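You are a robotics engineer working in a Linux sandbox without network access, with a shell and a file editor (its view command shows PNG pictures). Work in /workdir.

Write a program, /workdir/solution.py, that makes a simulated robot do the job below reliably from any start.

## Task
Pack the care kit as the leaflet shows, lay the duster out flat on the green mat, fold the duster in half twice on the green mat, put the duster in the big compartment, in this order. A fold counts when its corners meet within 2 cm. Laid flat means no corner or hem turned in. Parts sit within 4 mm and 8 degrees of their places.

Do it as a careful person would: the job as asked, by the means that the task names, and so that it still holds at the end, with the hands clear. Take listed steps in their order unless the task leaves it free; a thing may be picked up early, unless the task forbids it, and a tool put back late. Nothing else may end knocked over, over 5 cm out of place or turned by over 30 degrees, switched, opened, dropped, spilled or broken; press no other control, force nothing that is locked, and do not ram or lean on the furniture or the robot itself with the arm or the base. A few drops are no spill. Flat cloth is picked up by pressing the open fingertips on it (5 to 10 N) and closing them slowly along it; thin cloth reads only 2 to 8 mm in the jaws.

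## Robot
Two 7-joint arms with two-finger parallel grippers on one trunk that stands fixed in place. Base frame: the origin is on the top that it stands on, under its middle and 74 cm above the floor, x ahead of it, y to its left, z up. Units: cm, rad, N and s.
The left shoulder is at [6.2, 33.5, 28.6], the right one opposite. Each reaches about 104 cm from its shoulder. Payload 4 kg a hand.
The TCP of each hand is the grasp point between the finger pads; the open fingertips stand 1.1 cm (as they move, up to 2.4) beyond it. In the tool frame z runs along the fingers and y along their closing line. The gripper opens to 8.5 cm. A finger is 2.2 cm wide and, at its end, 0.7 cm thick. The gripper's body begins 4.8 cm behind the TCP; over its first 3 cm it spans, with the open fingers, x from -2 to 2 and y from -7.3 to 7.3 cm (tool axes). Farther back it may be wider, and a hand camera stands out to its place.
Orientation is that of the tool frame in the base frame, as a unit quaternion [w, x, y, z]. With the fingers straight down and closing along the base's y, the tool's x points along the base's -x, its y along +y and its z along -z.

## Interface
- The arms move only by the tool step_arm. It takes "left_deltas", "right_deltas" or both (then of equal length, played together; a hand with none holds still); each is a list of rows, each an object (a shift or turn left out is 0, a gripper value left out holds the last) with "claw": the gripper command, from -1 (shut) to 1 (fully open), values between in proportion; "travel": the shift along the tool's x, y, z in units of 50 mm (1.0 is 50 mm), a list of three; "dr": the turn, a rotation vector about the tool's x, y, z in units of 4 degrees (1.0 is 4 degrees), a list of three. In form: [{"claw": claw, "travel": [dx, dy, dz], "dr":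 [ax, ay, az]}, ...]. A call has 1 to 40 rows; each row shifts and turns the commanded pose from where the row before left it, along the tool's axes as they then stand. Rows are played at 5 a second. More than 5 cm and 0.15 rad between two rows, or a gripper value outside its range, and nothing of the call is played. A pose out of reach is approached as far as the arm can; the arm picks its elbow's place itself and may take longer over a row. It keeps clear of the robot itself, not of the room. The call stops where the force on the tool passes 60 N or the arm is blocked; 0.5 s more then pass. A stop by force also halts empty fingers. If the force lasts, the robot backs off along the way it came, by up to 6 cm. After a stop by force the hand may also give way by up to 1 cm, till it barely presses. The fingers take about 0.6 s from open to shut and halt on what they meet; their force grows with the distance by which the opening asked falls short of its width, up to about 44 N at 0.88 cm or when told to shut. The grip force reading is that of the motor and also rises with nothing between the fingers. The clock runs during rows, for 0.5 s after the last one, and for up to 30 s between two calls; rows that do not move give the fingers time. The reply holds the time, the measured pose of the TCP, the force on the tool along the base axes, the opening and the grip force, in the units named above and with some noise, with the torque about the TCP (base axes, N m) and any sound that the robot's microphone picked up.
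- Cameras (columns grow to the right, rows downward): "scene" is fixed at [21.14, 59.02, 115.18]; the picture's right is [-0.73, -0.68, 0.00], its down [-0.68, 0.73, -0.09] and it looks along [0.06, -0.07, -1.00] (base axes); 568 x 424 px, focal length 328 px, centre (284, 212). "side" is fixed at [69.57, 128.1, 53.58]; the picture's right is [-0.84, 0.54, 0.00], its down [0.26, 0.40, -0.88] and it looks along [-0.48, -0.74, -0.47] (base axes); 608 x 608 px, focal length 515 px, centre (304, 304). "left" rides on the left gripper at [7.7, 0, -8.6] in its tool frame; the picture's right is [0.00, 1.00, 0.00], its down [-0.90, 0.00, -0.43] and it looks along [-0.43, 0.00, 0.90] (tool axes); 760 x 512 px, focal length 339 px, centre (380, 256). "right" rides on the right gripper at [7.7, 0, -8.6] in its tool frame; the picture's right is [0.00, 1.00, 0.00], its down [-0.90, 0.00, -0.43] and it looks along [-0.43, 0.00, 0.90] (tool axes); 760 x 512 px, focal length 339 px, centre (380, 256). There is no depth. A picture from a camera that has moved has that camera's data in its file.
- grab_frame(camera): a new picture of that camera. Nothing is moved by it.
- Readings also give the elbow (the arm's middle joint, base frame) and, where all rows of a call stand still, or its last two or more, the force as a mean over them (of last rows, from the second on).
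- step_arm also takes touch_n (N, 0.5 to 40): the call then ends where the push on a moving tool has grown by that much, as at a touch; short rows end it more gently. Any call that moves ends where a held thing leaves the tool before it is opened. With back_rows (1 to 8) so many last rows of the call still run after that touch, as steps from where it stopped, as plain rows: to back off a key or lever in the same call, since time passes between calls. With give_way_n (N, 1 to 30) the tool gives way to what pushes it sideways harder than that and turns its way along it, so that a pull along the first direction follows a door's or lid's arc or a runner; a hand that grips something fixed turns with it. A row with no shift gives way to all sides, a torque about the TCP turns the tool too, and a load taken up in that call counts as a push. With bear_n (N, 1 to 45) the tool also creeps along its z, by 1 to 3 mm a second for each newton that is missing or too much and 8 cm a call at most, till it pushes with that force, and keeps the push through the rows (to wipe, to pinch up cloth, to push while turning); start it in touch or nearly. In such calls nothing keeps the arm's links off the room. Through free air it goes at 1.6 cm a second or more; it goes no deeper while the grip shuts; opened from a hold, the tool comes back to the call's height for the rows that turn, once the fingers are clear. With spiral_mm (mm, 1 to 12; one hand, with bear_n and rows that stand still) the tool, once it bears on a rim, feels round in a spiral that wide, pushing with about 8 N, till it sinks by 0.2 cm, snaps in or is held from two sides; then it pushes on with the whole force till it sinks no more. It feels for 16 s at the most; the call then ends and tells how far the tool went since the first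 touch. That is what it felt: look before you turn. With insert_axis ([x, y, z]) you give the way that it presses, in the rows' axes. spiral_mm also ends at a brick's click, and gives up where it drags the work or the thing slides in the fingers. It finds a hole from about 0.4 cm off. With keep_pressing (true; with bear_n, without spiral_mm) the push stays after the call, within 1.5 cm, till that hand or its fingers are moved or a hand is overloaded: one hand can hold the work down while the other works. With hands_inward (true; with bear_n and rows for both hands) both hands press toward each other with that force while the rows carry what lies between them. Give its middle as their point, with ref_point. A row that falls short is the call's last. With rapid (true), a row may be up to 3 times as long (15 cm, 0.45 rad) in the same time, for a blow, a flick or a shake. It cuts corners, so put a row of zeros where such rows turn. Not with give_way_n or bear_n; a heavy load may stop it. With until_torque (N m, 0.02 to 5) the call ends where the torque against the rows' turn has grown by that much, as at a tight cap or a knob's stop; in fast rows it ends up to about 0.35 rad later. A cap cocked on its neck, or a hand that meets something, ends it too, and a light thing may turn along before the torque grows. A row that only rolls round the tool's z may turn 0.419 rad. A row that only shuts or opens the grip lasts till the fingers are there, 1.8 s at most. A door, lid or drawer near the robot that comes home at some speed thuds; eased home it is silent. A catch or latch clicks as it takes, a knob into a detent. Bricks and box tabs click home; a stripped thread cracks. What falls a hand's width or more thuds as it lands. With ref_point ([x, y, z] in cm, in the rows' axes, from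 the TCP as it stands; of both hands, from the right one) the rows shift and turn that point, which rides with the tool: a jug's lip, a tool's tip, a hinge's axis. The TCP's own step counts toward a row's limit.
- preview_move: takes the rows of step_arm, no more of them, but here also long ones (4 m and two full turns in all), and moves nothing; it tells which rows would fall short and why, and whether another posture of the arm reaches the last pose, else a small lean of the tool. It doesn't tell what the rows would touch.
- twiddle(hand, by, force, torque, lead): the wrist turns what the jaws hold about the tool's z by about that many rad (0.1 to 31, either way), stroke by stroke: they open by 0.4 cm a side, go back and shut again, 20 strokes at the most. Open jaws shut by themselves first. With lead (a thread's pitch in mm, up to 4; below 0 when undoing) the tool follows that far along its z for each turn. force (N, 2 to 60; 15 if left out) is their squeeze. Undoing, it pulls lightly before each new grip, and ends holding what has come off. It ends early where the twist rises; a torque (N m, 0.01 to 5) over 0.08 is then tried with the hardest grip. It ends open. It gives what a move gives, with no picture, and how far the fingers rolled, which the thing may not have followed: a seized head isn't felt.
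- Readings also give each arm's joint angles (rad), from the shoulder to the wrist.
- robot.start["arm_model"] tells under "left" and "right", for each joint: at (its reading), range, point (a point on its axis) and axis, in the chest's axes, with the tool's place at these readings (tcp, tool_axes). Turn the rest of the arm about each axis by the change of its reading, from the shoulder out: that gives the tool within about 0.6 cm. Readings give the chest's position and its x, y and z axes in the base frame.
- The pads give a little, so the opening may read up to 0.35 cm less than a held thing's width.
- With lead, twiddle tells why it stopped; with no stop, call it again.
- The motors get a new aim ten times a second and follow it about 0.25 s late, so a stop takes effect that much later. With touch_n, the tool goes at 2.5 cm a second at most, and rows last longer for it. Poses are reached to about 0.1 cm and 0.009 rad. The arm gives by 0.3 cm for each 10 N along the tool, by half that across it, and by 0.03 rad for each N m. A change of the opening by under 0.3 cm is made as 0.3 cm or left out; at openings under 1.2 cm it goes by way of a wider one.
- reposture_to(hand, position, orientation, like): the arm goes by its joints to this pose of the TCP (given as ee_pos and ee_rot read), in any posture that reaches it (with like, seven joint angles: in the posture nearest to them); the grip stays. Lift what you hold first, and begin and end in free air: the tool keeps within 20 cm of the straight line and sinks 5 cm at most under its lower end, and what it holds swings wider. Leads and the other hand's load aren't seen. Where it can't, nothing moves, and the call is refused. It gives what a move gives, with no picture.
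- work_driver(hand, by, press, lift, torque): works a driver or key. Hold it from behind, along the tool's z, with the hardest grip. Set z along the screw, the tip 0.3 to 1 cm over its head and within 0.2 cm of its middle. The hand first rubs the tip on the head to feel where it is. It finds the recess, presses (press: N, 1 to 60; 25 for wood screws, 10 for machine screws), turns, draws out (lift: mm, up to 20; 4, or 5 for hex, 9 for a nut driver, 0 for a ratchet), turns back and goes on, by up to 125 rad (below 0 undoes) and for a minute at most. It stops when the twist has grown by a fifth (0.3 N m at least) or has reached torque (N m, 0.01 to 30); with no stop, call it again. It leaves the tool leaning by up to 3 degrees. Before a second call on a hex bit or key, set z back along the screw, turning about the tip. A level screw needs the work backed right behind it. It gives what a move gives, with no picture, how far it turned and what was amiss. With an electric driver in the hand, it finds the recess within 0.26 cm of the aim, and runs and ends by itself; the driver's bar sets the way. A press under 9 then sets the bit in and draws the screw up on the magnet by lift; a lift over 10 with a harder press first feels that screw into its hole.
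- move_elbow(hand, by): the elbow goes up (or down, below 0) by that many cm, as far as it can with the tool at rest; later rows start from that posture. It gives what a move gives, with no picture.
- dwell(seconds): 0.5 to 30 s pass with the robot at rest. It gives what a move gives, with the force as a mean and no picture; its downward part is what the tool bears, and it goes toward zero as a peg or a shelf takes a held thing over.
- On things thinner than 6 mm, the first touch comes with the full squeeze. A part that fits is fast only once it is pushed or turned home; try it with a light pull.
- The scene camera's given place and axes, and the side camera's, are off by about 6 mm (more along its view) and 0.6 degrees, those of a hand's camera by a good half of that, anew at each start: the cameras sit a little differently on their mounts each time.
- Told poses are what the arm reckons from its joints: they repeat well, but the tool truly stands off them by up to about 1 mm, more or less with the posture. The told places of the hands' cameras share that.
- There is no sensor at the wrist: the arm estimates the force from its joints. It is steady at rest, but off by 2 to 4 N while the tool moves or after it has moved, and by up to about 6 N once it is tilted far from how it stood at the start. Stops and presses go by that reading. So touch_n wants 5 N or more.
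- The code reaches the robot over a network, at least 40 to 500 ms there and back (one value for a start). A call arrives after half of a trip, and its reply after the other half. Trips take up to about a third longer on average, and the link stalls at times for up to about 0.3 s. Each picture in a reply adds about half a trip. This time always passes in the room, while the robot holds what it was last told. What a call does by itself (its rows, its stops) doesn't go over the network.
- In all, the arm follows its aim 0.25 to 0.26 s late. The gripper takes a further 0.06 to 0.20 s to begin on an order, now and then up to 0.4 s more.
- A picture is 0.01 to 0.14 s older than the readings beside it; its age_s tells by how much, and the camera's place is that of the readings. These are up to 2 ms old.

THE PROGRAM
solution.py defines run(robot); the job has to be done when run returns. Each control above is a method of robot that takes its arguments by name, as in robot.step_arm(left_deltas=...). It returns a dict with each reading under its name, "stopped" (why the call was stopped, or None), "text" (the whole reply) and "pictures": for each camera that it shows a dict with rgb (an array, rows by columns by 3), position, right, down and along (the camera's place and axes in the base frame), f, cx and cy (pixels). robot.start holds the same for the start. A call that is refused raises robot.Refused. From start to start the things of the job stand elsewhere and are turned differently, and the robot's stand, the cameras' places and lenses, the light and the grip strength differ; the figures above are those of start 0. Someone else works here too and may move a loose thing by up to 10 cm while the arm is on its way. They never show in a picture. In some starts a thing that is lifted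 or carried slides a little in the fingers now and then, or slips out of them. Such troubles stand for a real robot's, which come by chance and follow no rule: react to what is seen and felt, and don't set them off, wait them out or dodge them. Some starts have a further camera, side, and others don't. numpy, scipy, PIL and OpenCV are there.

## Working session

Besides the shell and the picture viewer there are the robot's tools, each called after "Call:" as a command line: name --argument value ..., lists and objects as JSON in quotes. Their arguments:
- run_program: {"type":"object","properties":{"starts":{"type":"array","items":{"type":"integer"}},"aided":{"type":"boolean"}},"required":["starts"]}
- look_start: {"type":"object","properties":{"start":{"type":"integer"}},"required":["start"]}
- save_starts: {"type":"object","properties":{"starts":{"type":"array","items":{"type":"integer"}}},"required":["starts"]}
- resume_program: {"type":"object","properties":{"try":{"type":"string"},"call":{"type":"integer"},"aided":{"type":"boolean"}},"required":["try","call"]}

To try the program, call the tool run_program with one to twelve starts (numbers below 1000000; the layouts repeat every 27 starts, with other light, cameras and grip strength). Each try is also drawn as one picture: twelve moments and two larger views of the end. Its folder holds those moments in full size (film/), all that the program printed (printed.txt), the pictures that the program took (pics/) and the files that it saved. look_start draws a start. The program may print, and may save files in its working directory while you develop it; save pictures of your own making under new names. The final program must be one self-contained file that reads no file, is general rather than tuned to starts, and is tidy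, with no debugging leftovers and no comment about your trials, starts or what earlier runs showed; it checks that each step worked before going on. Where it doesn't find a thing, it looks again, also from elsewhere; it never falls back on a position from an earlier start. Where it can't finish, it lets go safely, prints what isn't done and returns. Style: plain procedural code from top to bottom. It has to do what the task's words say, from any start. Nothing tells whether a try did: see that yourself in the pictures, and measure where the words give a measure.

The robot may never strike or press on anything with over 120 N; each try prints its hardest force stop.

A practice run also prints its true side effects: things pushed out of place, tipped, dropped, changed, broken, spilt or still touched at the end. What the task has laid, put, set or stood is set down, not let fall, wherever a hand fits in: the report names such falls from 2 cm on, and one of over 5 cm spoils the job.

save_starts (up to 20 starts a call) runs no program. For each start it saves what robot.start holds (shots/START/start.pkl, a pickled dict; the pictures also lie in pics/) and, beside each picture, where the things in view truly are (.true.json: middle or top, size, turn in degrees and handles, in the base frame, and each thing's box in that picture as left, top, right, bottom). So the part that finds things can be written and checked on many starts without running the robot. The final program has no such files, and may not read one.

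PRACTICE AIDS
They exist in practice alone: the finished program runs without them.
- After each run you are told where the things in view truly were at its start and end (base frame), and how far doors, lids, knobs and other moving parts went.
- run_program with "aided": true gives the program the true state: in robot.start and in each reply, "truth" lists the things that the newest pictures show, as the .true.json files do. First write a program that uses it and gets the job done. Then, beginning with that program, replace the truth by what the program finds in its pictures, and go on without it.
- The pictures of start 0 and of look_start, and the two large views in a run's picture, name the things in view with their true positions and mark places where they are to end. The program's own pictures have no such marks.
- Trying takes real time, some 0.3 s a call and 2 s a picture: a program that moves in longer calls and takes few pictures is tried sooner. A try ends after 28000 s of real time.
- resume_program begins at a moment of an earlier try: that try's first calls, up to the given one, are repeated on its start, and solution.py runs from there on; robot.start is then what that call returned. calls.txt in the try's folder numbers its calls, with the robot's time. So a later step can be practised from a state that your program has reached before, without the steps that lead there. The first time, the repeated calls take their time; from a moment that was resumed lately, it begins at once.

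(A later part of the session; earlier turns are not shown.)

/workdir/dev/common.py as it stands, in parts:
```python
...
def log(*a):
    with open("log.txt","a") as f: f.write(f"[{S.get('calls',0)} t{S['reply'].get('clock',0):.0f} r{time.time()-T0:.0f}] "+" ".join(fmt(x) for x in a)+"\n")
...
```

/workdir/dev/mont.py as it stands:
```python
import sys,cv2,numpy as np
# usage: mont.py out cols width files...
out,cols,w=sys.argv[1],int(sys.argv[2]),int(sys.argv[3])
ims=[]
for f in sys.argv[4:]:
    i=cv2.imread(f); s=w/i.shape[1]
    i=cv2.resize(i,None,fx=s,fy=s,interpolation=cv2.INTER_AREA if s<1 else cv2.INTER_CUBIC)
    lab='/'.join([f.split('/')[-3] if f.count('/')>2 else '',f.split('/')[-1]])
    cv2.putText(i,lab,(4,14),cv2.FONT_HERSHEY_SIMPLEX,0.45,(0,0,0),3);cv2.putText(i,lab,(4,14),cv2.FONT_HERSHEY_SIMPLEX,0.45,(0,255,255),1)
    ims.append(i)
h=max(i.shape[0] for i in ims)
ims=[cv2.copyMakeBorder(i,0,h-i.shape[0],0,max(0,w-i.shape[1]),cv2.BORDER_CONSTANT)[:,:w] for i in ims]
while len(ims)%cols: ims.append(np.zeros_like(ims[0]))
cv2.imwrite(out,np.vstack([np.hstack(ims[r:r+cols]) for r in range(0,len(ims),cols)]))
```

Call:
run_program --starts '[16,17,18,19,20,21,23,24]' --aided true

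```text
start 16: the program ran to its end; ended at 400 s after 165 calls; force stops 0; side effects: none; picture: runs/016_start16/film.png
truly, at the start (base frame, cm): string wax stick middle [-0.2, 86.9, 3.2], turned -168.0 degrees; cleaner bottle middle [21.3, 96.2, 4.3], turned -81.0 degrees; lemon oil bottle middle [22.7, 87.8, 3.8], turned 102.0 degrees; pick tin middle [-6.4, 89.3, 1.5], turned -72.0 degrees; steel slide middle [37.2, 91.6, 2.8], turned 107.0 degrees; fret eraser middle [29.0, 96.1, 1.4], turned 124.0 degrees; string winder middle [29.8, 87.8, 1.1], turned 118.0 degrees; duster middle [28.3, 11.7, 2.6], its own corners [[20.5, 12.2, 0.4], [24.5, 15.1, 0.1], [32.9, 19.2, 0.1], [23.1, 3.7, 0.1]], 20% lying open; green mat top [22.7, 43.0, 0.2], turned 90.0 degrees; big compartment top [30.2, 72.5, 0.6], turned 90.0 degrees; folded teal t-shirt middle [25.0, -12.5, 3.1], turned 91.0 degrees; leaflet middle [-11.9, 57.4, 13.3], turned 93.0 degrees; folded teal t-shirt middle [24.7, -12.9, 1.0], turned 89.0 degrees; care case middle [23.7, 72.5, 1.3], turned 90.0 degrees
truly, at the end (base frame, cm): string wax stick middle [-0.2, 86.9, 3.2], turned -168.0 degrees; cleaner bottle middle [21.3, 96.2, 4.3], turned -81.0 degrees; lemon oil bottle middle [22.7, 87.8, 3.8], turned 102.0 degrees; pick tin middle [-6.4, 89.3, 1.5], turned -72.0 degrees; steel slide middle [37.2, 91.6, 2.8], turned 107.0 degrees; fret eraser middle [29.0, 96.1, 1.4], turned 124.0 degrees; string winder middle [29.8, 87.8, 1.1], turned 118.0 degrees; duster middle [26.3, 40.3, 0.4], its own corners [[41.7, 54.0, 1.3], [39.6, 25.7, 1.1], [11.7, 26.3, 0.6], [12.9, 55.0, 1.5]], 97% lying open; green mat top [22.7, 43.0, 0.2], turned 90.0 degrees; big compartment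 top [30.2, 72.5, 0.6], turned 90.0 degrees; folded teal t-shirt middle [25.0, -12.5, 3.1], turned 91.0 degrees; folded teal t-shirt middle [24.7, -12.9, 1.0], turned 89.0 degrees

start 17: the program ran to its end; ended at 403 s after 168 calls; force stops 0; side effects: none; picture: runs/016_start17/film.png
truly, at the start (base frame, cm): string wax stick middle [20.5, 88.3, 3.2], turned 36.0 degrees; cleaner bottle middle [-9.0, 88.7, 4.3], turned 153.0 degrees; lemon oil bottle middle [30.8, 95.7, 3.8], turned 0.0 degrees; pick tin middle [5.2, 90.5, 1.5], turned 23.0 degrees; steel slide middle [17.0, 95.5, 2.8], turned 99.0 degrees; fret eraser middle [25.6, 89.4, 1.4], turned 26.0 degrees; string winder middle [38.5, 91.4, 1.1], turned 103.0 degrees; duster middle [24.8, 9.9, 2.2], its own corners [[18.9, 3.3, 1.5], [19.7, 11.3, 0.1], [23.5, 20.2, 0.1], [27.5, 3.0, 0.1]], 20% lying open; green mat top [22.7, 43.0, 0.2], turned 90.0 degrees; big compartment top [30.2, 72.5, 0.6], turned 90.0 degrees; folded teal t-shirt middle [25.0, -12.5, 3.1], turned 91.0 degrees; folded teal t-shirt middle [24.7, -12.9, 1.0], turned 89.0 degrees; care case middle [23.7, 72.5, 1.3], turned 90.0 degrees
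truly, at the end (base frame, cm): string wax stick middle [20.5, 88.3, 3.2], turned 36.0 degrees; cleaner bottle middle [-9.0, 88.7, 4.3], turned 153.0 degrees; lemon oil bottle middle [30.8, 95.7, 3.8], turned 0.0 degrees; pick tin middle [5.2, 90.5, 1.5], turned 23.0 degrees; steel slide middle [17.0, 95.5, 2.8], turned 99.0 degrees; fret eraser middle [25.6, 89.4, 1.4], turned 26.0 degrees; string winder middle [38.5, 91.4, 1.1], turned 103.0 degrees; duster middle [22.4, 40.3, 0.5], its own corners [[33.9, 24.0, 0.1], [15.9, 29.5, 1.4], [14.0, 56.6, 2.6], [37.5, 52.7, 0.8]], 83% lying open; green mat top [22.7, 43.0, 0.2], turned 90.0 degrees; big compartment top [30.2, 72.5, 0.6], turned 90.0 degrees; folded teal t-shirt middle [25.0, -12.5, 3.1], turned 91.0 degrees; folded teal t-shirt middle [24.7, -12.9, 1.0], turned 89.0 degrees

start 18: the program ran to its end; ended at 422 s after 168 calls; force stops 0; side effects: none; picture: runs/016_start18/film.png
truly, at the start (base frame, cm): string wax stick middle [18.9, 95.3, 3.2], turned 161.0 degrees; cleaner bottle middle [22.6, 87.5, 4.3], turned -144.0 degrees; lemon oil bottle middle [38.5, 92.3, 3.8], turned -163.0 degrees; pick tin middle [1.2, 90.6, 1.5], turned -65.0 degrees; steel slide middle [3.6, 74.3, 2.8], turned 118.0 degrees; fret eraser middle [16.2, 89.7, 1.4], turned 55.0 degrees; string winder middle [30.8, 91.6, 1.1], turned 80.0 degrees; duster middle [23.4, 13.4, 2.2], its own corners [[16.0, 8.2, 0.6], [19.5, 15.3, 0.1], [25.9, 21.5, 0.1], [26.5, 3.8, 0.1]], 21% lying open; green mat top [22.7, 43.0, 0.2], turned 90.0 degrees; big compartment top [30.2, 72.5, 0.6], turned 90.0 degrees; leaflet middle [-11.0, 63.1, 13.3], turned 85.0 degrees; folded teal t-shirt middle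 [25.0, -12.5, 3.1], turned 91.0 degrees; folded teal t-shirt middle [24.7, -12.9, 1.0], turned 89.0 degrees; care case middle [23.7, 72.5, 1.3], turned 90.0 degrees
truly, at the end (base frame, cm): string wax stick middle [18.9, 95.3, 3.2], turned 161.0 degrees; cleaner bottle middle [22.6, 87.5, 4.3], turned -144.0 degrees; lemon oil bottle middle [38.5, 92.3, 3.8], turned -163.0 degrees; pick tin middle [1.2, 90.6, 1.5], turned -65.0 degrees; steel slide middle [3.6, 74.3, 2.8], turned 118.0 degrees; fret eraser middle [16.2, 89.7, 1.4], turned 55.0 degrees; string winder middle [30.8, 91.6, 1.1], turned 80.0 degrees; duster middle [24.9, 40.8, 0.4], its own corners [[13.8, 54.6, 2.4], [16.4, 26.5, 0.8], [39.3, 26.6, 0.3], [37.8, 55.1, 0.3]], 88% lying open; green mat top [22.7, 43.0, 0.2], turned 90.0 degrees; big compartment top [30.2, 72.5, 0.6], turned 90.0 degrees; folded teal t-shirt middle [25.0, -12.5, 3.1], turned 91.0 degrees; folded teal t-shirt middle [24.7, -12.9, 1.0], turned 89.0 degrees

start 19: the program ran to its end; ended at 337 s after 129 calls; force stops 0; side effects: none; picture: runs/016_start19/film.png
truly, at the start (base frame, cm): string wax stick middle [41.1, 98.5, 3.2], turned 50.0 degrees; cleaner bottle middle [16.6, 86.4, 4.3], turned -81.0 degrees; lemon oil bottle middle [-0.1, 92.2, 3.8], turned -72.0 degrees; pick tin middle [18.0, 94.1, 1.5], turned 180.0 degrees; steel slide middle [23.0, 88.0, 2.8], turned -20.0 degrees; fret eraser middle [29.9, 93.1, 1.4], turned -157.0 degrees; string winder middle [37.7, 89.7, 1.1], turned 105.0 degrees; duster middle [30.5, 11.9, 2.1], its own corners [[23.7, 5.0, 0.9], [24.9, 13.3, 0.1], [28.4, 22.6, 0.1], [33.5, 4.5, 1.1]], 24% lying open; green mat top [22.7, 43.0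, 0.2], turned 90.0 degrees; big compartment top [30.2, 72.5, 0.6], turned 90.0 degrees; folded teal t-shirt middle [25.0, -12.5, 3.1], turned 91.0 degrees; folded teal t-shirt middle [24.7, -12.9, 1.0], turned 89.0 degrees; care case middle [23.7, 72.5, 1.3], turned 90.0 degrees; leaflet middle [-10.7, 55.4, 13.3], turned 89.0 degrees
truly, at the end (base frame, cm): string wax stick middle [41.1, 98.5, 3.2], turned 50.0 degrees; cleaner bottle middle [16.6, 86.4, 4.3], turned -81.0 degrees; lemon oil bottle middle [-0.1, 92.2, 3.8], turned -72.0 degrees; pick tin middle [18.0, 94.1, 1.5], turned 180.0 degrees; steel slide middle [23.0, 88.0, 2.8], turned -20.0 degrees; fret eraser middle [29.9, 93.1, 1.4], turned -157.0 degrees; string winder middle [37.7, 89.7, 1.1], turned 105.0 degrees; duster middle [31.0, 70.6, 1.6], its own corners [[29.7, 73.2, 0.7], [27.7, 76.7, 0.7], [23.9, 77.5, 1.5], [21.2, 65.1, 2.0]], 31% lying open; green mat top [22.7, 43.0, 0.2], turned 90.0 degrees; big compartment top [30.2, 72.5, 0.6], turned 90.0 degrees; folded teal t-shirt middle [25.0, -12.5, 3.1], turned 91.0 degrees; care case middle [23.7, 72.5, 1.3], turned 90.0 degrees; folded teal t-shirt middle [24.7, -12.9, 1.0], turned 89.0 degrees; leaflet middle [-10.7, 55.4, 13.3], turned 89.0 degrees

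start 20: the program ran to its end; ended at 454 s after 181 calls; force stops 0; side effects: none; picture: runs/016_start20/film.png
truly, at the start (base frame, cm): string wax stick middle [32.7, 92.8, 3.2], turned 84.0 degrees; cleaner bottle middle [26.5, 93.3, 4.3], turned 133.0 degrees; lemon oil bottle middle [30.0, 86.9, 3.8], turned 14.0 degrees; pick tin middle [13.1, 87.3, 1.5], turned 64.0 degrees; steel slide middle [21.0, 88.4, 2.8], turned 125.0 degrees; fret eraser middle [6.4, 95.3, 1.4], turned -173.0 degrees; string winder middle [40.0, 93.8, 1.1], turned 168.0 degrees; duster middle [31.3, 12.3, 1.9], its own corners [[21.9, 7.3, 0.7], [23.8, 16.0, 0.1], [33.8, 20.4, 0.1], [34.9, 3.4, 0.5]], 24% lying open; green mat top [22.7, 43.0, 0.2], turned 90.0 degrees; big compartment top [30.2, 72.5, 0.6], turned 90.0 degrees; leaflet middle [-7.7, 72.2, 13.3], turned 88.0 degrees; folded teal t-shirt middle [25.0, -12.5, 3.1], turned 91.0 degrees; care case middle [23.7, 72.5, 1.3], turned 90.0 degrees; folded teal t-shirt middle [24.7, -12.9, 1.0], turned 89.0 degrees
truly, at the end (base frame, cm): string wax stick middle [32.7, 92.8, 3.2], turned 84.0 degrees; cleaner bottle middle [26.5, 93.3, 4.3], turned 133.0 degrees; lemon oil bottle middle [30.0, 86.9, 3.8], turned 14.0 degrees; pick tin middle [13.1, 87.3, 1.5], turned 64.0 degrees; steel slide middle [21.0, 88.4, 2.8], turned 125.0 degrees; fret eraser middle [6.4, 95.3, 1.4], turned -173.0 degrees; string winder middle [40.0, 93.8, 1.1], turned 168.0 degrees; duster middle [26.1, 64.6, 2.2], its own corners [[24.1, 62.3, 4.4], [25.6, 76.8, 4.4], [13.6, 60.3, 0.3], [15.6, 56.0, 1.3]], 36% lying open; green mat top [22.7, 43.0, 0.2], turned 90.0 degrees; big compartment top [30.2, 72.5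, 0.6], turned 90.0 degrees; folded teal t-shirt middle [25.0, -12.5, 3.1], turned 91.0 degrees; care case middle [23.7, 72.5, 1.3], turned 90.0 degrees; folded teal t-shirt middle [24.7, -12.9, 1.0], turned 89.0 degrees; leaflet middle [-7.7, 72.2, 13.3], turned 88.0 degrees

start 21: the program ran to its end; ended at 444 s after 170 calls; force stops 0; side effects: none; picture: runs/016_start21/film.png
truly, at the start (base frame, cm): string wax stick middle [27.2, 87.5, 3.2], turned 152.0 degrees; cleaner bottle middle [6.6, 95.7, 4.3], turned 53.0 degrees; lemon oil bottle middle [2.9, 88.9, 3.8], turned -178.0 degrees; pick tin middle [20.6, 89.0, 1.5], turned 89.0 degrees; steel slide middle [13.6, 95.1, 2.8], turned 84.0 degrees; fret eraser middle [10.5, 87.5, 1.4], turned 73.0 degrees; string winder middle [33.5, 90.1, 1.1], turned -71.0 degrees; duster middle [26.4, 12.1, 1.8], its own corners [[17.9, 5.4, 1.3], [16.8, 16.6, 0.1], [28.3, 21.1, 0.1], [27.6, 4.7, 0.1]], 24% lying open; green mat top [22.7, 43.0, 0.2], turned 90.0 degrees; big compartment top [30.2, 72.5, 0.6], turned 90.0 degrees; folded teal t-shirt middle [25.0, -12.5, 3.1], turned 91.0 degrees; leaflet middle [-10.5, 70.4, 13.3], turned 91.0 degrees; folded teal t-shirt middle [24.7, -12.9, 1.0], turned 89.0 degrees; care case middle [23.7, 72.5, 1.3], turned 90.0 degrees
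truly, at the end (base frame, cm): string wax stick middle [27.2, 87.5, 3.2], turned 152.0 degrees; cleaner bottle middle [6.6, 95.7, 4.3], turned 53.0 degrees; lemon oil bottle middle [2.9, 88.9, 3.8], turned -178.0 degrees; pick tin middle [20.6, 89.0, 1.5], turned 89.0 degrees; steel slide middle [13.6, 95.1, 2.8], turned 84.0 degrees; fret eraser middle [10.5, 87.5, 1.4], turned 73.0 degrees; string winder middle [33.5, 90.1, 1.1], turned -71.0 degrees; duster middle [26.3, 34.7, 0.5], its own corners [[16.1, 20.5, 3.0], [39.3, 21.3, 0.8], [40.0, 49.9, 1.2], [15.4, 46.8, 1.8]], 87% lying open; green mat top [22.7, 43.0, 0.2], turned 90.0 degrees; big compartment top [30.2, 72.5, 0.6], turned 90.0 degrees; folded teal t-shirt middle [25.0, -12.5, 3.1], turned 91.0 degrees; folded teal t-shirt middle [24.7, -12.9, 1.0], turned 89.0 degrees

start 23: the program ran to its end; ended at 244 s after 102 calls; force stops 0; side effects: none; picture: runs/016_start23/film.png
truly, at the start (base frame, cm): string wax stick middle [39.8, 98.6, 3.2], turned 98.0 degrees; cleaner bottle middle [14.5, 95.4, 4.3], turned 76.0 degrees; lemon oil bottle middle [31.7, 91.1, 3.8], turned -17.0 degrees; pick tin middle [22.6, 88.6, 1.5], turned 170.0 degrees; steel slide middle [15.1, 87.6, 2.8], turned -128.0 degrees; fret eraser middle [24.1, 95.7, 1.4], turned 34.0 degrees; string winder middle [38.9, 88.5, 1.1], turned 96.0 degrees; duster middle [28.7, 13.3, 1.9], its own corners [[19.5, 10.7, 0.6], [23.3, 15.4, 0.1], [27.4, 22.2, 0.1], [29.9, 2.2, 0.1]], 21% lying open; green mat top [22.7, 43.0, 0.2], turned 90.0 degrees; big compartment top [30.2, 72.5, 0.6], turned 90.0 degrees; leaflet middle [-9.0, 75.3, 13.3], turned 97.0 degrees; care case middle [23.7, 72.5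, 1.3], turned 90.0 degrees; folded teal t-shirt middle [25.0, -12.5, 3.1], turned 91.0 degrees; folded teal t-shirt middle [24.7, -12.9, 1.0], turned 89.0 degrees
truly, at the end (base frame, cm): string wax stick middle [39.8, 98.6, 3.2], turned 98.0 degrees; cleaner bottle middle [14.5, 95.4, 4.3], turned 76.0 degrees; lemon oil bottle middle [31.7, 91.1, 3.8], turned -17.0 degrees; pick tin middle [22.6, 88.6, 1.5], turned 170.0 degrees; steel slide middle [15.1, 87.6, 2.8], turned -128.0 degrees; fret eraser middle [24.1, 95.7, 1.4], turned 34.0 degrees; string winder middle [38.9, 88.5, 1.1], turned 96.0 degrees; duster middle [26.0, 65.5, 2.0], its own corners [[13.0, 58.6, 0.9], [15.3, 57.3, 1.4], [24.2, 77.3, 3.4], [26.4, 72.8, 1.5]], 37% lying open; green mat top [22.7, 43.0, 0.2], turned 90.0 degrees; big compartment top [30.2, 72.5, 0.6], turned 90.0 degrees; folded teal t-shirt middle [25.0, -12.5, 3.1], turned 91.0 degrees; care case middle [23.7, 72.5, 1.3], turned 90.0 degrees; folded teal t-shirt middle [24.7, -12.9, 1.0], turned 89.0 degrees; leaflet middle [-9.0, 75.3, 13.3], turned 97.0 degrees

start 24: the program ran to its end; ended at 446 s after 169 calls; force stops 0; side effects: none; picture: runs/016_start24/film.png
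truly, at the start (base frame, cm): string wax stick middle [20.1, 93.0, 3.2], turned 32.0 degrees; cleaner bottle middle [10.0, 87.7, 4.3], turned -70.0 degrees; lemon oil bottle middle [31.1, 95.2, 3.8], turned 168.0 degrees; pick tin middle [21.8, 86.8, 1.5], turned 4.0 degrees; steel slide middle [30.4, 87.7, 2.8], turned 91.0 degrees; fret eraser middle [-1.2, 96.1, 1.4], turned 104.0 degrees; string winder middle [40.9, 89.5, 1.1], turned 88.0 degrees; duster middle [26.6, 12.1, 2.2], its own corners [[17.6, 8.4, 1.2], [22.8, 15.0, 0.1], [32.1, 21.2, 0.1], [24.1, 5.5, 0.1]], 21% lying open; green mat top [22.7, 43.0, 0.2], turned 90.0 degrees; big compartment top [30.2, 72.5, 0.6], turned 90.0 degrees; leaflet middle [-6.1, 66.9, 13.3], turned 86.0 degrees; care case middle [23.7, 72.5, 1.3], turned 90.0 degrees; folded teal t-shirt middle [25.0, -12.5, 3.1], turned 91.0 degrees; folded teal t-shirt middle [24.7, -12.9, 1.0], turned 89.0 degrees
truly, at the end (base frame, cm): string wax stick middle [20.1, 93.0, 3.2], turned 32.0 degrees; cleaner bottle middle [10.0, 87.7, 4.3], turned -70.0 degrees; lemon oil bottle middle [31.1, 95.2, 3.8], turned 168.0 degrees; pick tin middle [21.8, 86.8, 1.5], turned 4.0 degrees; steel slide middle [30.4, 87.7, 2.8], turned 91.0 degrees; fret eraser middle [-1.2, 96.1, 1.4], turned 104.0 degrees; string winder middle [40.9, 89.5, 1.1], turned 88.0 degrees; duster middle [30.5, 69.3, 2.0], its own corners [[19.9, 64.3, 2.7], [30.0, 73.1, 0.7], [27.6, 72.3, 1.4], [30.8, 64.1, 2.9]], 28% lying open; green mat top [22.7, 43.0, 0.2], turned 90.0 degrees; big compartment top [30.2, 72.5, 0.6], turned 90.0 degrees; folded teal t-shirt middle [25.0, -12.5, 3.1], turned 91.0 degrees; care case middle [23.7, 72.5, 1.3], turned 90.0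 degrees; folded teal t-shirt middle [24.7, -12.9, 1.0], turned 89.0 degrees; leaflet middle [-6.1, 66.9, 13.3], turned 86.0 degrees
```

```bash
cd /workdir && python3 dev/mont.py /tmp/a.png 6 330 runs/016_start19/v*.png runs/016_start23/v*.png runs/016_start24/v*.png; python3 dev/mont.py /tmp/b.png 6 330 runs/016_start16/v*.png runs/016_start17/v*.png runs/016_start18/v*.png; grep -h SHORT runs/016_*/log.txt | grep -v "force on the tool changed" | cut -c1-420 | head -20
```

```text
[71 t170 r335] SHORT {left: [[16.22 43.90 5.29 -2.22 -0.27 -0.36] [16.42 44.05 5.24 -2.22 -0.26 -0.35] [-0.68 0.57 0.27 2.40 -0.24 0.65 0.23]], right: [[40.18 37.23 5.29 -4.38 -0.12 0.35] [40.32 37.47 4.69 -4.39 -0.12 0.35] [1.08 1.27 0.32 0.55 -0.65 1.15 -2.05]]} stopped in row 3 (left hand): the held thing left the tool; the commanded pose is now the measured one stopped in row 3 (left hand): the held thing left th
[84 t200 r338] SHORT {left: [[36.61 42.93 36.32 -2.43 -0.16 -0.05] [23.76 50.70 31.13 -0.93 -0.29 -0.21] [-0.62 0.14 0.14 1.76 0.03 1.60 -1.46]], right: [[36.24 17.40 36.35 -4.26 0.00 0.00] [39.63 30.75 31.29 -4.40 0.14 0.25] [1.17 0.89 0.34 0.50 -0.28 1.49 -2.26]]} stopped in row 17 (left hand): the held thing left the tool; the commanded pose is now the measured one stopped in row 17 (left hand): the held thing lef
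```

View /tmp/a.png

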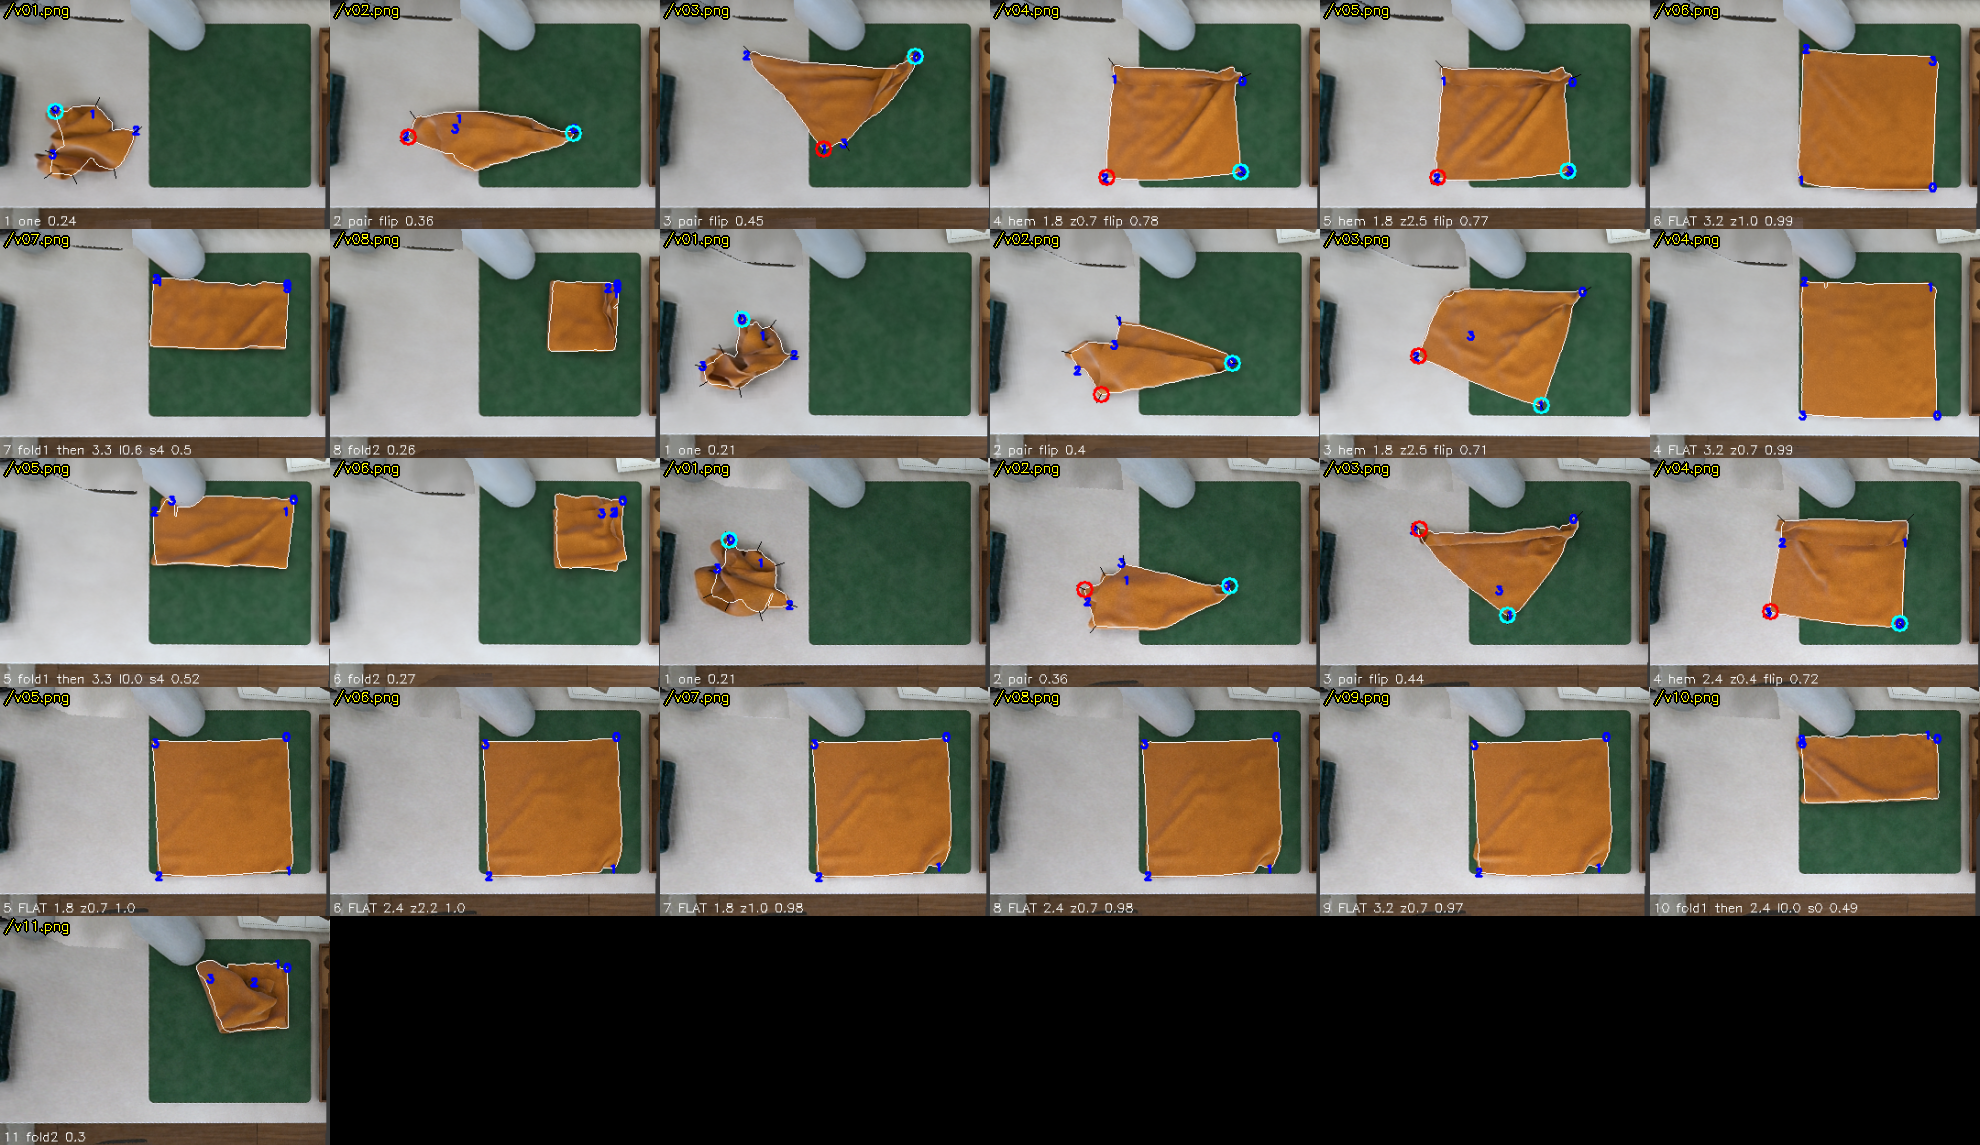

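View /tmp/b.png

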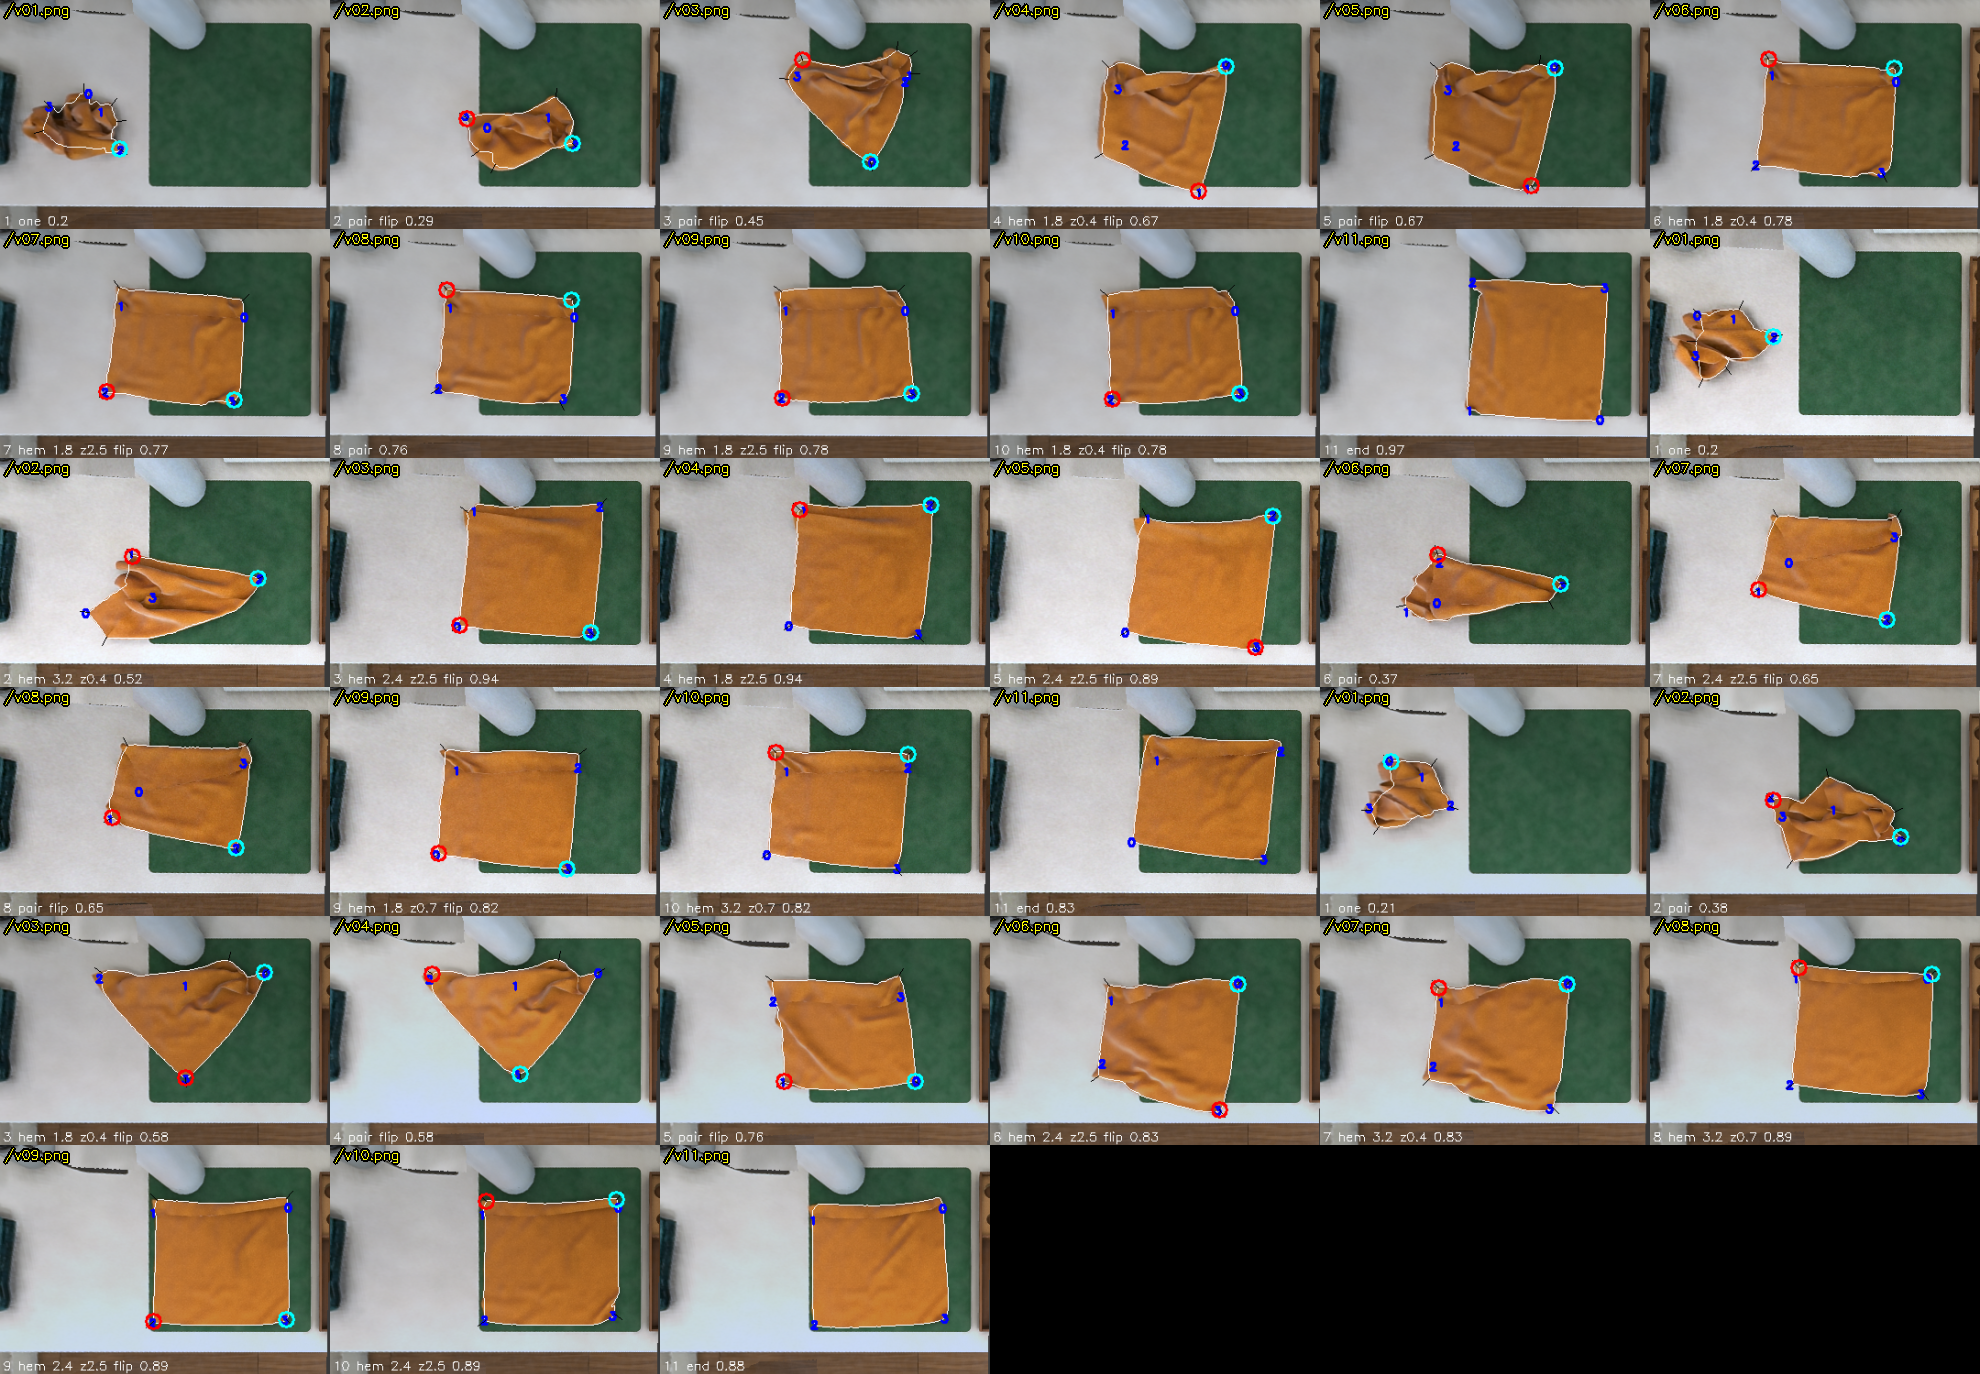

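```bash
cd /workdir && cat > dev/pin.py <<'EOF'
import sys,glob,re
for d in sorted(glob.glob(f'/workdir/runs/{sys.argv[1]}_*')):
    cur=None;row=''
    for l in open(d+'/log.txt'):
        b=l.split('] ',1)[1].strip()
        if b.startswith('ROUND'):
            if row and (len(sys.argv)<3 or re.search(sys.argv[2],row)): print(row)
            row=d.split('start')[1]+' '+l.split()[0][1:]+' '+b[6:].replace('0 ',' ')
        elif b.startswith('set'): row+=' | set '+' '.join(re.findall(r'(-?\d+\.\d)0\]',b))
        elif b.startswith('pinched'): row+=' | '+b[8:].replace('left: ','L').replace('right: ','R')
        elif b.startswith('HOLD'): row+=' | '+' '.join(f'{a}/{c}' for a,c in re.findall(r'\[(-?\d+\.\d+) \[(\d+\.\d)',b))
        elif b.startswith('stretched'): row+=' | span '+re.findall(r'\[\S+ (\S+)\]',b)[0]
        elif b.startswith('DUSTER seen'): row+=' -> '+re.findall(r'\]\] (\S+)',b)[0]
    if len(sys.argv)<3 or re.search(sys.argv[2],row): print(row)
EOF
python3 dev/pin.py 016 'hem|fold1'
```

```text
16 66 hem 1.8 z0.4 flip | set 6.7 0.8 | {L[0.12 8.60 0.16], R[0.15 6.10 0.10]} | 0.07/2.1 0.15/0.5 -> 0.67
16 94 hem 1.8 z0.4 | set 7.1 4.5 | {L[0.25 7.80 0.18], R[0.00 7.60 0.21]} | 0.25/3.7 0.00/3.1 -> 0.77
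16 108 hem 1.8 z2.5 flip | set 6.3 1.7 | {L[0.15 7.40 0.22], R[0.00 7.40 0.15]} | 0.15/0.3 0.00/1.4 -> 0.76
16 136 hem 1.8 z2.5 flip | set 1.3 4.6 | {L[0.00 7.30 0.21], R[0.15 6.80 0.16]} | 0.00/2.7 0.15/0.6 -> 0.78
16 149 hem 1.8 z0.4 flip | set 2.3 -0.4 | {L[0.15 7.10 0.20], R[0.20 6.90 0.16]} | 0.15/0.1 0.20/1.5 | span 26.92 -> 0.97
17 33 hem 3.2 z0.4 | set -0.2 2.6 | {L[0.19 5.90 0.17], R[0.19 6.60 0.27]} | 0.19/1.4 0.16/0.5 | span 25.81 -> 0.94
17 50 hem 2.4 z2.5 flip | set 0.7 2.8 | {L[0.19 7.70 0.19], R[0.00 7.30 0.14]} | 0.19/1.7 0.00/2.8 -> 0.94
17 63 hem 1.8 z2.5 | set 5.9 4.1 | {L[0.16 6.80 0.17], R[0.19 6.70 0.34]} | 0.16/0.6 0.19/2.3 | span 26.56 -> 0.89
17 78 hem 2.4 z2.5 flip | set 0.0 2.8 | {L[0.16 6.00 0.17], R[0.19 4.70 0.08]} | 0.16/0.2 0.16/1.6 -> 0.37
17 111 hem 2.4 z2.5 flip | set 2.3 0.9 | {L[0.00 7.00 0.20], R[0.26 7.80 0.16]} | 0.00/3.1 0.26/1.0 -> 0.65
17 139 hem 1.8 z0.7 flip | set 4.3 2.7 | {L[0.19 6.20 0.20], R[0.00 8.00 0.14]} | 0.19/0.7 0.00/2.8 -> 0.82
17 152 hem 3.2 z0.7 | set 2.7 -0.5 | {L[0.26 4.90 0.27], R[0.29 8.60 0.17]} | 0.26/3.4 0.29/2.4 | span 26.78 -> 0.83
18 50 hem 1.8 z0.4 flip | set 1.6 3.9 | {L[0.00 6.80 0.24], R[0.15 6.50 0.16]} | 0.00/3.4 0.15/0.2 -> 0.58
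18 94 hem 2.4 z2.5 flip | set 0.3 1.3 | {L[0.00 6.50 0.10], R[0.15 6.00 0.05]} | 0.00/3.5 0.15/0.2 -> 0.83
18 107 hem 3.2 z0.4 | set 0.3 1.5 | {L[0.20 6.80 0.06], R[0.24 7.20 0.27]} | 0.20/0.5 0.24/2.3 | span 25.83 -> 0.89
18 123 hem 3.2 z0.7 | set -0.1 1.9 | {L[0.24 5.30 0.16], R[0.24 6.80 0.19]} | 0.24/1.4 0.20/2.4 | span 25.86 -> 0.89
18 139 hem 2.4 z2.5 flip | set 0.5 2.6 | {L[0.20 7.30 0.18], R[0.00 7.60 0.18]} | 0.20/0.4 0.00/2.7 -> 0.89
18 153 hem 2.4 z2.5 | set 1.6 2.1 | {L[0.24 9.40 0.20], R[0.20 9.20 0.21]} | 0.24/1.5 0.20/3.1 | span 25.92 -> 0.88
19 64 hem 1.8 z0.7 flip | set 2.7 1.0 | {L[0.00 7.20 0.18], R[0.00 8.70 0.17]} | 0.00/2.7 0.00/2.5 -> 0.77
19 76 hem 1.8 z2.5 flip | set 2.9 -1.9 | {L[0.20 5.70 0.21], R[0.24 7.10 0.18]} | 0.20/0.4 0.20/0.1 | span 27.40 -> 0.99
19 91 fold1 [3.2 1.57 4.5 11 1.00] | set 0.4 0.6 | {L[0.15 7.10 0.18], R[0.15 5.90 0.19]} | 0.15/1.5 0.15/0.5
20 49 hem 2.4 z0.4 flip | set 6.4 5.4 | {L[0.00 5.20 0.18], R[0.15 8.00 0.28]} | 0.00/3.2 0.15/0.6 -> 0.54
20 62 hem 1.8 z2.5 flip | set 2.7 4.9 | {L[0.00 5.80 0.19], R[0.15 7.00 0.27]} | 0.00/3.1 0.15/0.4 -> 0.54
20 90 hem 2.4 z0.7 flip | set 2.0 5.1 | {L[0.15 7.10 0.20], R[0.15 6.80 0.29]} | 0.15/0.3 0.15/0.4 | span 27.34 -> 0.99
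20 107 fold1 [2.4 1.57 0.0 11 2.20] | set 0.4 2.5 | {L[0.09 7.30 0.20], R[0.00 7.30 0.26]} -> 0.99
20 120 fold1 [1.8 1.57 4.5 11 1.00] | set 5.7 1.1 | {L[0.00 5.20 0.18], R[0.00 6.40 0.26]} -> 0.99
20 133 fold1 [2.4 1.57 0.0 11 2.20] | set 3.7 3.0 | {L[0.00 5.60 0.22], R[0.15 8.80 0.26]} -> 1.00
20 146 fold1 [3.2 1.57 4.5 11 0.70] | set 0.3 0.2 | {L[0.15 5.80 0.19], R[0.20 5.40 0.29]} | 0.15/1.0 0.20/0.1
21 50 hem 1.8 z0.4 flip | set 8.3 2.4 | {L[0.11 5.30 0.20], R[0.00 8.60 0.24]} | 0.11/0.1 0.00/2.6 -> 0.62
21 78 hem 3.2 z0.4 flip | set -0.5 2.5 | {L[0.19 5.80 0.15], R[0.24 8.10 0.26]} | 0.19/1.4 0.24/0.5 | span 25.81 -> 1.00
21 94 fold1 [3.2 1.57 4.5 11 1.00] | set 1.8 2.5 | {L[0.24 6.80 0.20], R[0.00 7.20 0.26]} -> 0.99
21 123 hem 1.8 z2.5 | set 4.5 4.2 | {L[0.19 8.40 0.05], R[0.19 8.40 0.23]} | 0.16/1.0 0.19/2.4 | span 28.67 -> 0.96
23 49 hem 1.8 z2.5 flip | set 4.7 4.3 | {L[0.19 5.50 0.22], R[0.16 6.70 0.20]} | 0.19/0.2 0.16/0.1 | span 27.21 -> 0.99
23 65 fold1 [3.2 1.57 4.5 11 0.70] | set 0.5 2.4 | {L[0.19 6.50 0.21], R[0.19 8.60 0.24]} | 0.19/1.0 0.19/0.1
24 65 hem 2.4 z0.4 flip | set 3.3 7.5 | {L[0.14 5.40 0.19], R[0.14 8.10 0.21]} | 0.14/1.5 0.14/0.2 | span 26.96 -> 1.00
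24 82 fold1 [1.8 1.57 4.5 11 0.70] | set 3.3 4.8 | {L[0.11 5.80 0.15], R[0.00 5.80 0.19]} -> 1.00
24 95 fold1 [2.4 1.57 0.0 11 2.20] | set 3.0 4.8 | {L[0.11 6.90 0.18], R[0.00 7.30 0.17]} -> 0.98
24 108 fold1 [1.8 1.57 4.5 11 1.00] | set 0.9 4.6 | {L[0.00 7.00 -0.00], R[0.00 7.00 0.19]} -> 0.98
24 121 fold1 [2.4 1.57 4.5 11 0.70] | set 3.2 3.4 | {L[0.00 7.20 0.16], R[0.11 7.90 0.20]} -> 0.97
24 134 fold1 [3.2 1.57 4.5 11 0.70] | set 0.6 2.0 | {L[0.11 5.80 0.20], R[0.25 6.50 0.22]} | 0.11/1.1 0.25/0.5
```

```bash
cd /workdir && grep -E "RESULT|DUSTER (folded|put)|ROUND (fold2|put)" runs/016_start{19,20,23,24}/log.txt | grep -v "nearest \[2[0-9]" | cut -c15-330 | sed 's/\.\([0-9]\)0\b/.\1/g'; for s in 19 20 23 24; do ls runs/016_start$s/pics/* | grep png | tail -1; done
```

```text
19/log.txt:[98 t264 r467] DUSTER folded [[15.2 53.9 2.0] [13.6 28.8 1.9] [10.7 27.0 0.5] [13.6 54.7 1.1]] 0.49 top 2.6
19/log.txt:[106 t280 r494] RESULT fold1 [[3.2 1.57 4.5 11 1.0]] nearest [0.91 1.08 1.08 0.91] max 28.77 [[11.9 55.6 0.5] [11.4 27.9 2.3] [10.8 27.0 0.6] [12.8 55.7 0.9]] top 2.3 0.5
19/log.txt:[106 t280 r494] ROUND fold2 [3.3 0.6 4 10]
19/log.txt:[112 t297 r534] DUSTER folded twice [[11.9 55.7 0.6] [15.3 54.3 2.1] [12.9 49.6 1.1] [12.8 55.7 1.0]] 0.26 top 6.2
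19/log.txt:[120 t313 r559] RESULT fold2 [[3.3 0.6 4 10]] nearest [1.0 1.14 2.0 1.0] max 2.24 [[11.9 55.7 0.6] [14.0 55.4 1.5] [12.9 53.7 3.3] [12.9 55.7 1.0]] top 3.4 0.26
19/log.txt:[120 t313 r559] ROUND put
19/log.txt:[125 t331 r615] DUSTER put [[29.6 73.1 0.7] [28.0 76.7 0.9] [24.6 77.1 4.0] [21.2 65.2 2.0]] 0.28 top 5.5
19/log.txt:[129 t336 r635] RESULT put [19] nearest [4.03 3.88 3.88 11.74] max 13.3 [[29.7 73.2 0.7] [27.7 76.7 0.7] [23.9 77.5 1.5] [21.2 65.1 2.0]] top 5.4 0.31
20/log.txt:[152 t388 r656] DUSTER folded [[10.7 27.1 1.0] [12.1 29.4 1.5] [13.7 53.8 2.0] [12.4 55.6 0.6]] 0.46 top 3.4
20/log.txt:[160 t404 r680] RESULT fold1 [[3.2 1.57 4.5 11 0.7]] nearest [3.14 3.14 1.36 1.36] max 29.62 [[10.5 27.0 0.6] [7.8 28.6 1.4] [11.7 56.6 1.0] [12.5 55.5 0.3]] top 2.3 0.53
20/log.txt:[160 t404 r680] ROUND fold2 [3.3 0.0 0 10]
20/log.txt:[165 t419 r719] DUSTER folded twice [[14.3 51.0 3.2] [12.4 51.3 4.0] [11.8 56.3 1.2] [12.5 55.5 0.3]] 0.24 top 4.0
20/log.txt:[172 t432 r736] RESULT fold2 [[3.3 0.0 0 10]] nearest [2.44 2.44 1.06 1.06] max 6.52 [[14.1 50.2 3.2] [11.8 51.0 3.1] [11.8 56.3 1.1] [12.5 55.5 0.3]] top 4.6 0.24
20/log.txt:[172 t432 r736] ROUND put
20/log.txt:[177 t449 r779] DUSTER put [[24.1 62.2 4.3] [25.3 74.6 3.7] [13.6 60.3 0.3] [15.6 56.0 1.3]] 0.35 top 5.1
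20/log.txt:[181 t454 r789] RESULT put [20] nearest [10.58 14.58 4.74 4.74] max 23.08 [[24.1 62.3 4.4] [25.6 76.8 4.4] [13.6 60.3 0.3] [15.6 56.0 1.3]] top 5.1 0.36
23/log.txt:[72 t180 r304] DUSTER folded [[14.3 52.7 1.8] [12.8 54.3 1.2] [11.6 26.6 0.6] [13.4 29.1 1.3]] 0.45 top 3.3
23/log.txt:[80 t195 r331] RESULT fold1 [[3.2 1.57 4.5 11 0.7]] nearest [2.92 2.92 4.53 4.53] max 30.51 [[9.0 56.9 0.3] [11.5 55.4 0.3] [11.6 26.5 0.5] [9.3 30.4 1.9]] top 2.5 0.52
23/log.txt:[80 t195 r331] ROUND fold2 [3.3 0.0 4 10]
23/log.txt:[85 t209 r364] DUSTER folded twice [[9.2 56.6 0.3] [11.5 55.4 0.4] [14.2 51.1 4.3] [13.0 51.6 0.6]] 0.27 top 5.9
23/log.txt:[93 t222 r388] RESULT fold2 [[3.3 0.0 4 10]] nearest [2.64 0.67 0.67 2.7] max 5.33 [[9.2 56.7 0.3] [11.5 55.4 0.4] [11.8 54.8 4.3] [11.9 52.1 0.8]] top 4.3 0.27
23/log.txt:[93 t222 r388] ROUND put
23/log.txt:[98 t239 r432] DUSTER put [[13.0 58.6 0.9] [15.3 57.3 1.4] [24.8 76.0 4.5] [26.4 72.8 1.5]] 0.35 top 4.9
23/log.txt:[102 t243 r442] RESULT put [23] nearest [2.64 2.64 5.01 5.01] max 21.89 [[13.0 58.6 0.9] [15.3 57.3 1.4] [24.2 77.3 3.4] [26.4 72.8 1.5]] top 4.8 0.37
24/log.txt:[140 t375 r620] DUSTER folded [[11.2 55.6 0.3] [12.6 52.5 1.7] [14.3 28.8 1.1] [12.6 26.7 1.5]] 0.47 top 2.9
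24/log.txt:[148 t392 r641] RESULT fold1 [[3.2 1.57 4.5 11 0.7]] nearest [2.06 2.06 0.85 0.85] max 29.6 [[11.2 55.6 0.3] [10.4 53.7 1.0] [11.4 26.0 1.8] [12.2 26.3 0.9]] top 2.6 0.49
24/log.txt:[148 t392 r641] ROUND fold2 [2.4 0.0 0 10]
24/log.txt:[153 t408 r673] DUSTER folded twice [[11.2 55.6 0.3] [10.4 53.7 1.0] [14.4 49.1 0.8] [13.7 38.9 1.5]] 0.29 top 4.6
24/log.txt:[160 t421 r692] RESULT fold2 [[2.4 0.0 0 10]] nearest [2.06 2.06 6.58 9.52] max 16.89 [[11.2 55.6 0.3] [10.4 53.7 1.0] [14.3 48.4 1.9] [13.7 38.9 1.5]] top 4.4 0.3
24/log.txt:[160 t421 r692] ROUND put
24/log.txt:[165 t440 r734] DUSTER put [[19.9 64.3 2.7] [30.0 73.1 0.7] [27.1 72.7 1.4] [30.7 64.1 3.1]] 0.27 top 5.7
24/log.txt:[169 t446 r746] RESULT put [24] nearest [10.9 2.53 2.53 8.8] max 13.4 [[19.9 64.3 2.7] [30.0 73.1 0.7] [27.6 72.3 1.4] [30.8 64.1 2.9]] top 5.7 0.28
runs/016_start19/pics/163_left.png
runs/016_start20/pics/221_left.png
runs/016_start23/pics/130_left.png
runs/016_start24/pics/206_left.png
```

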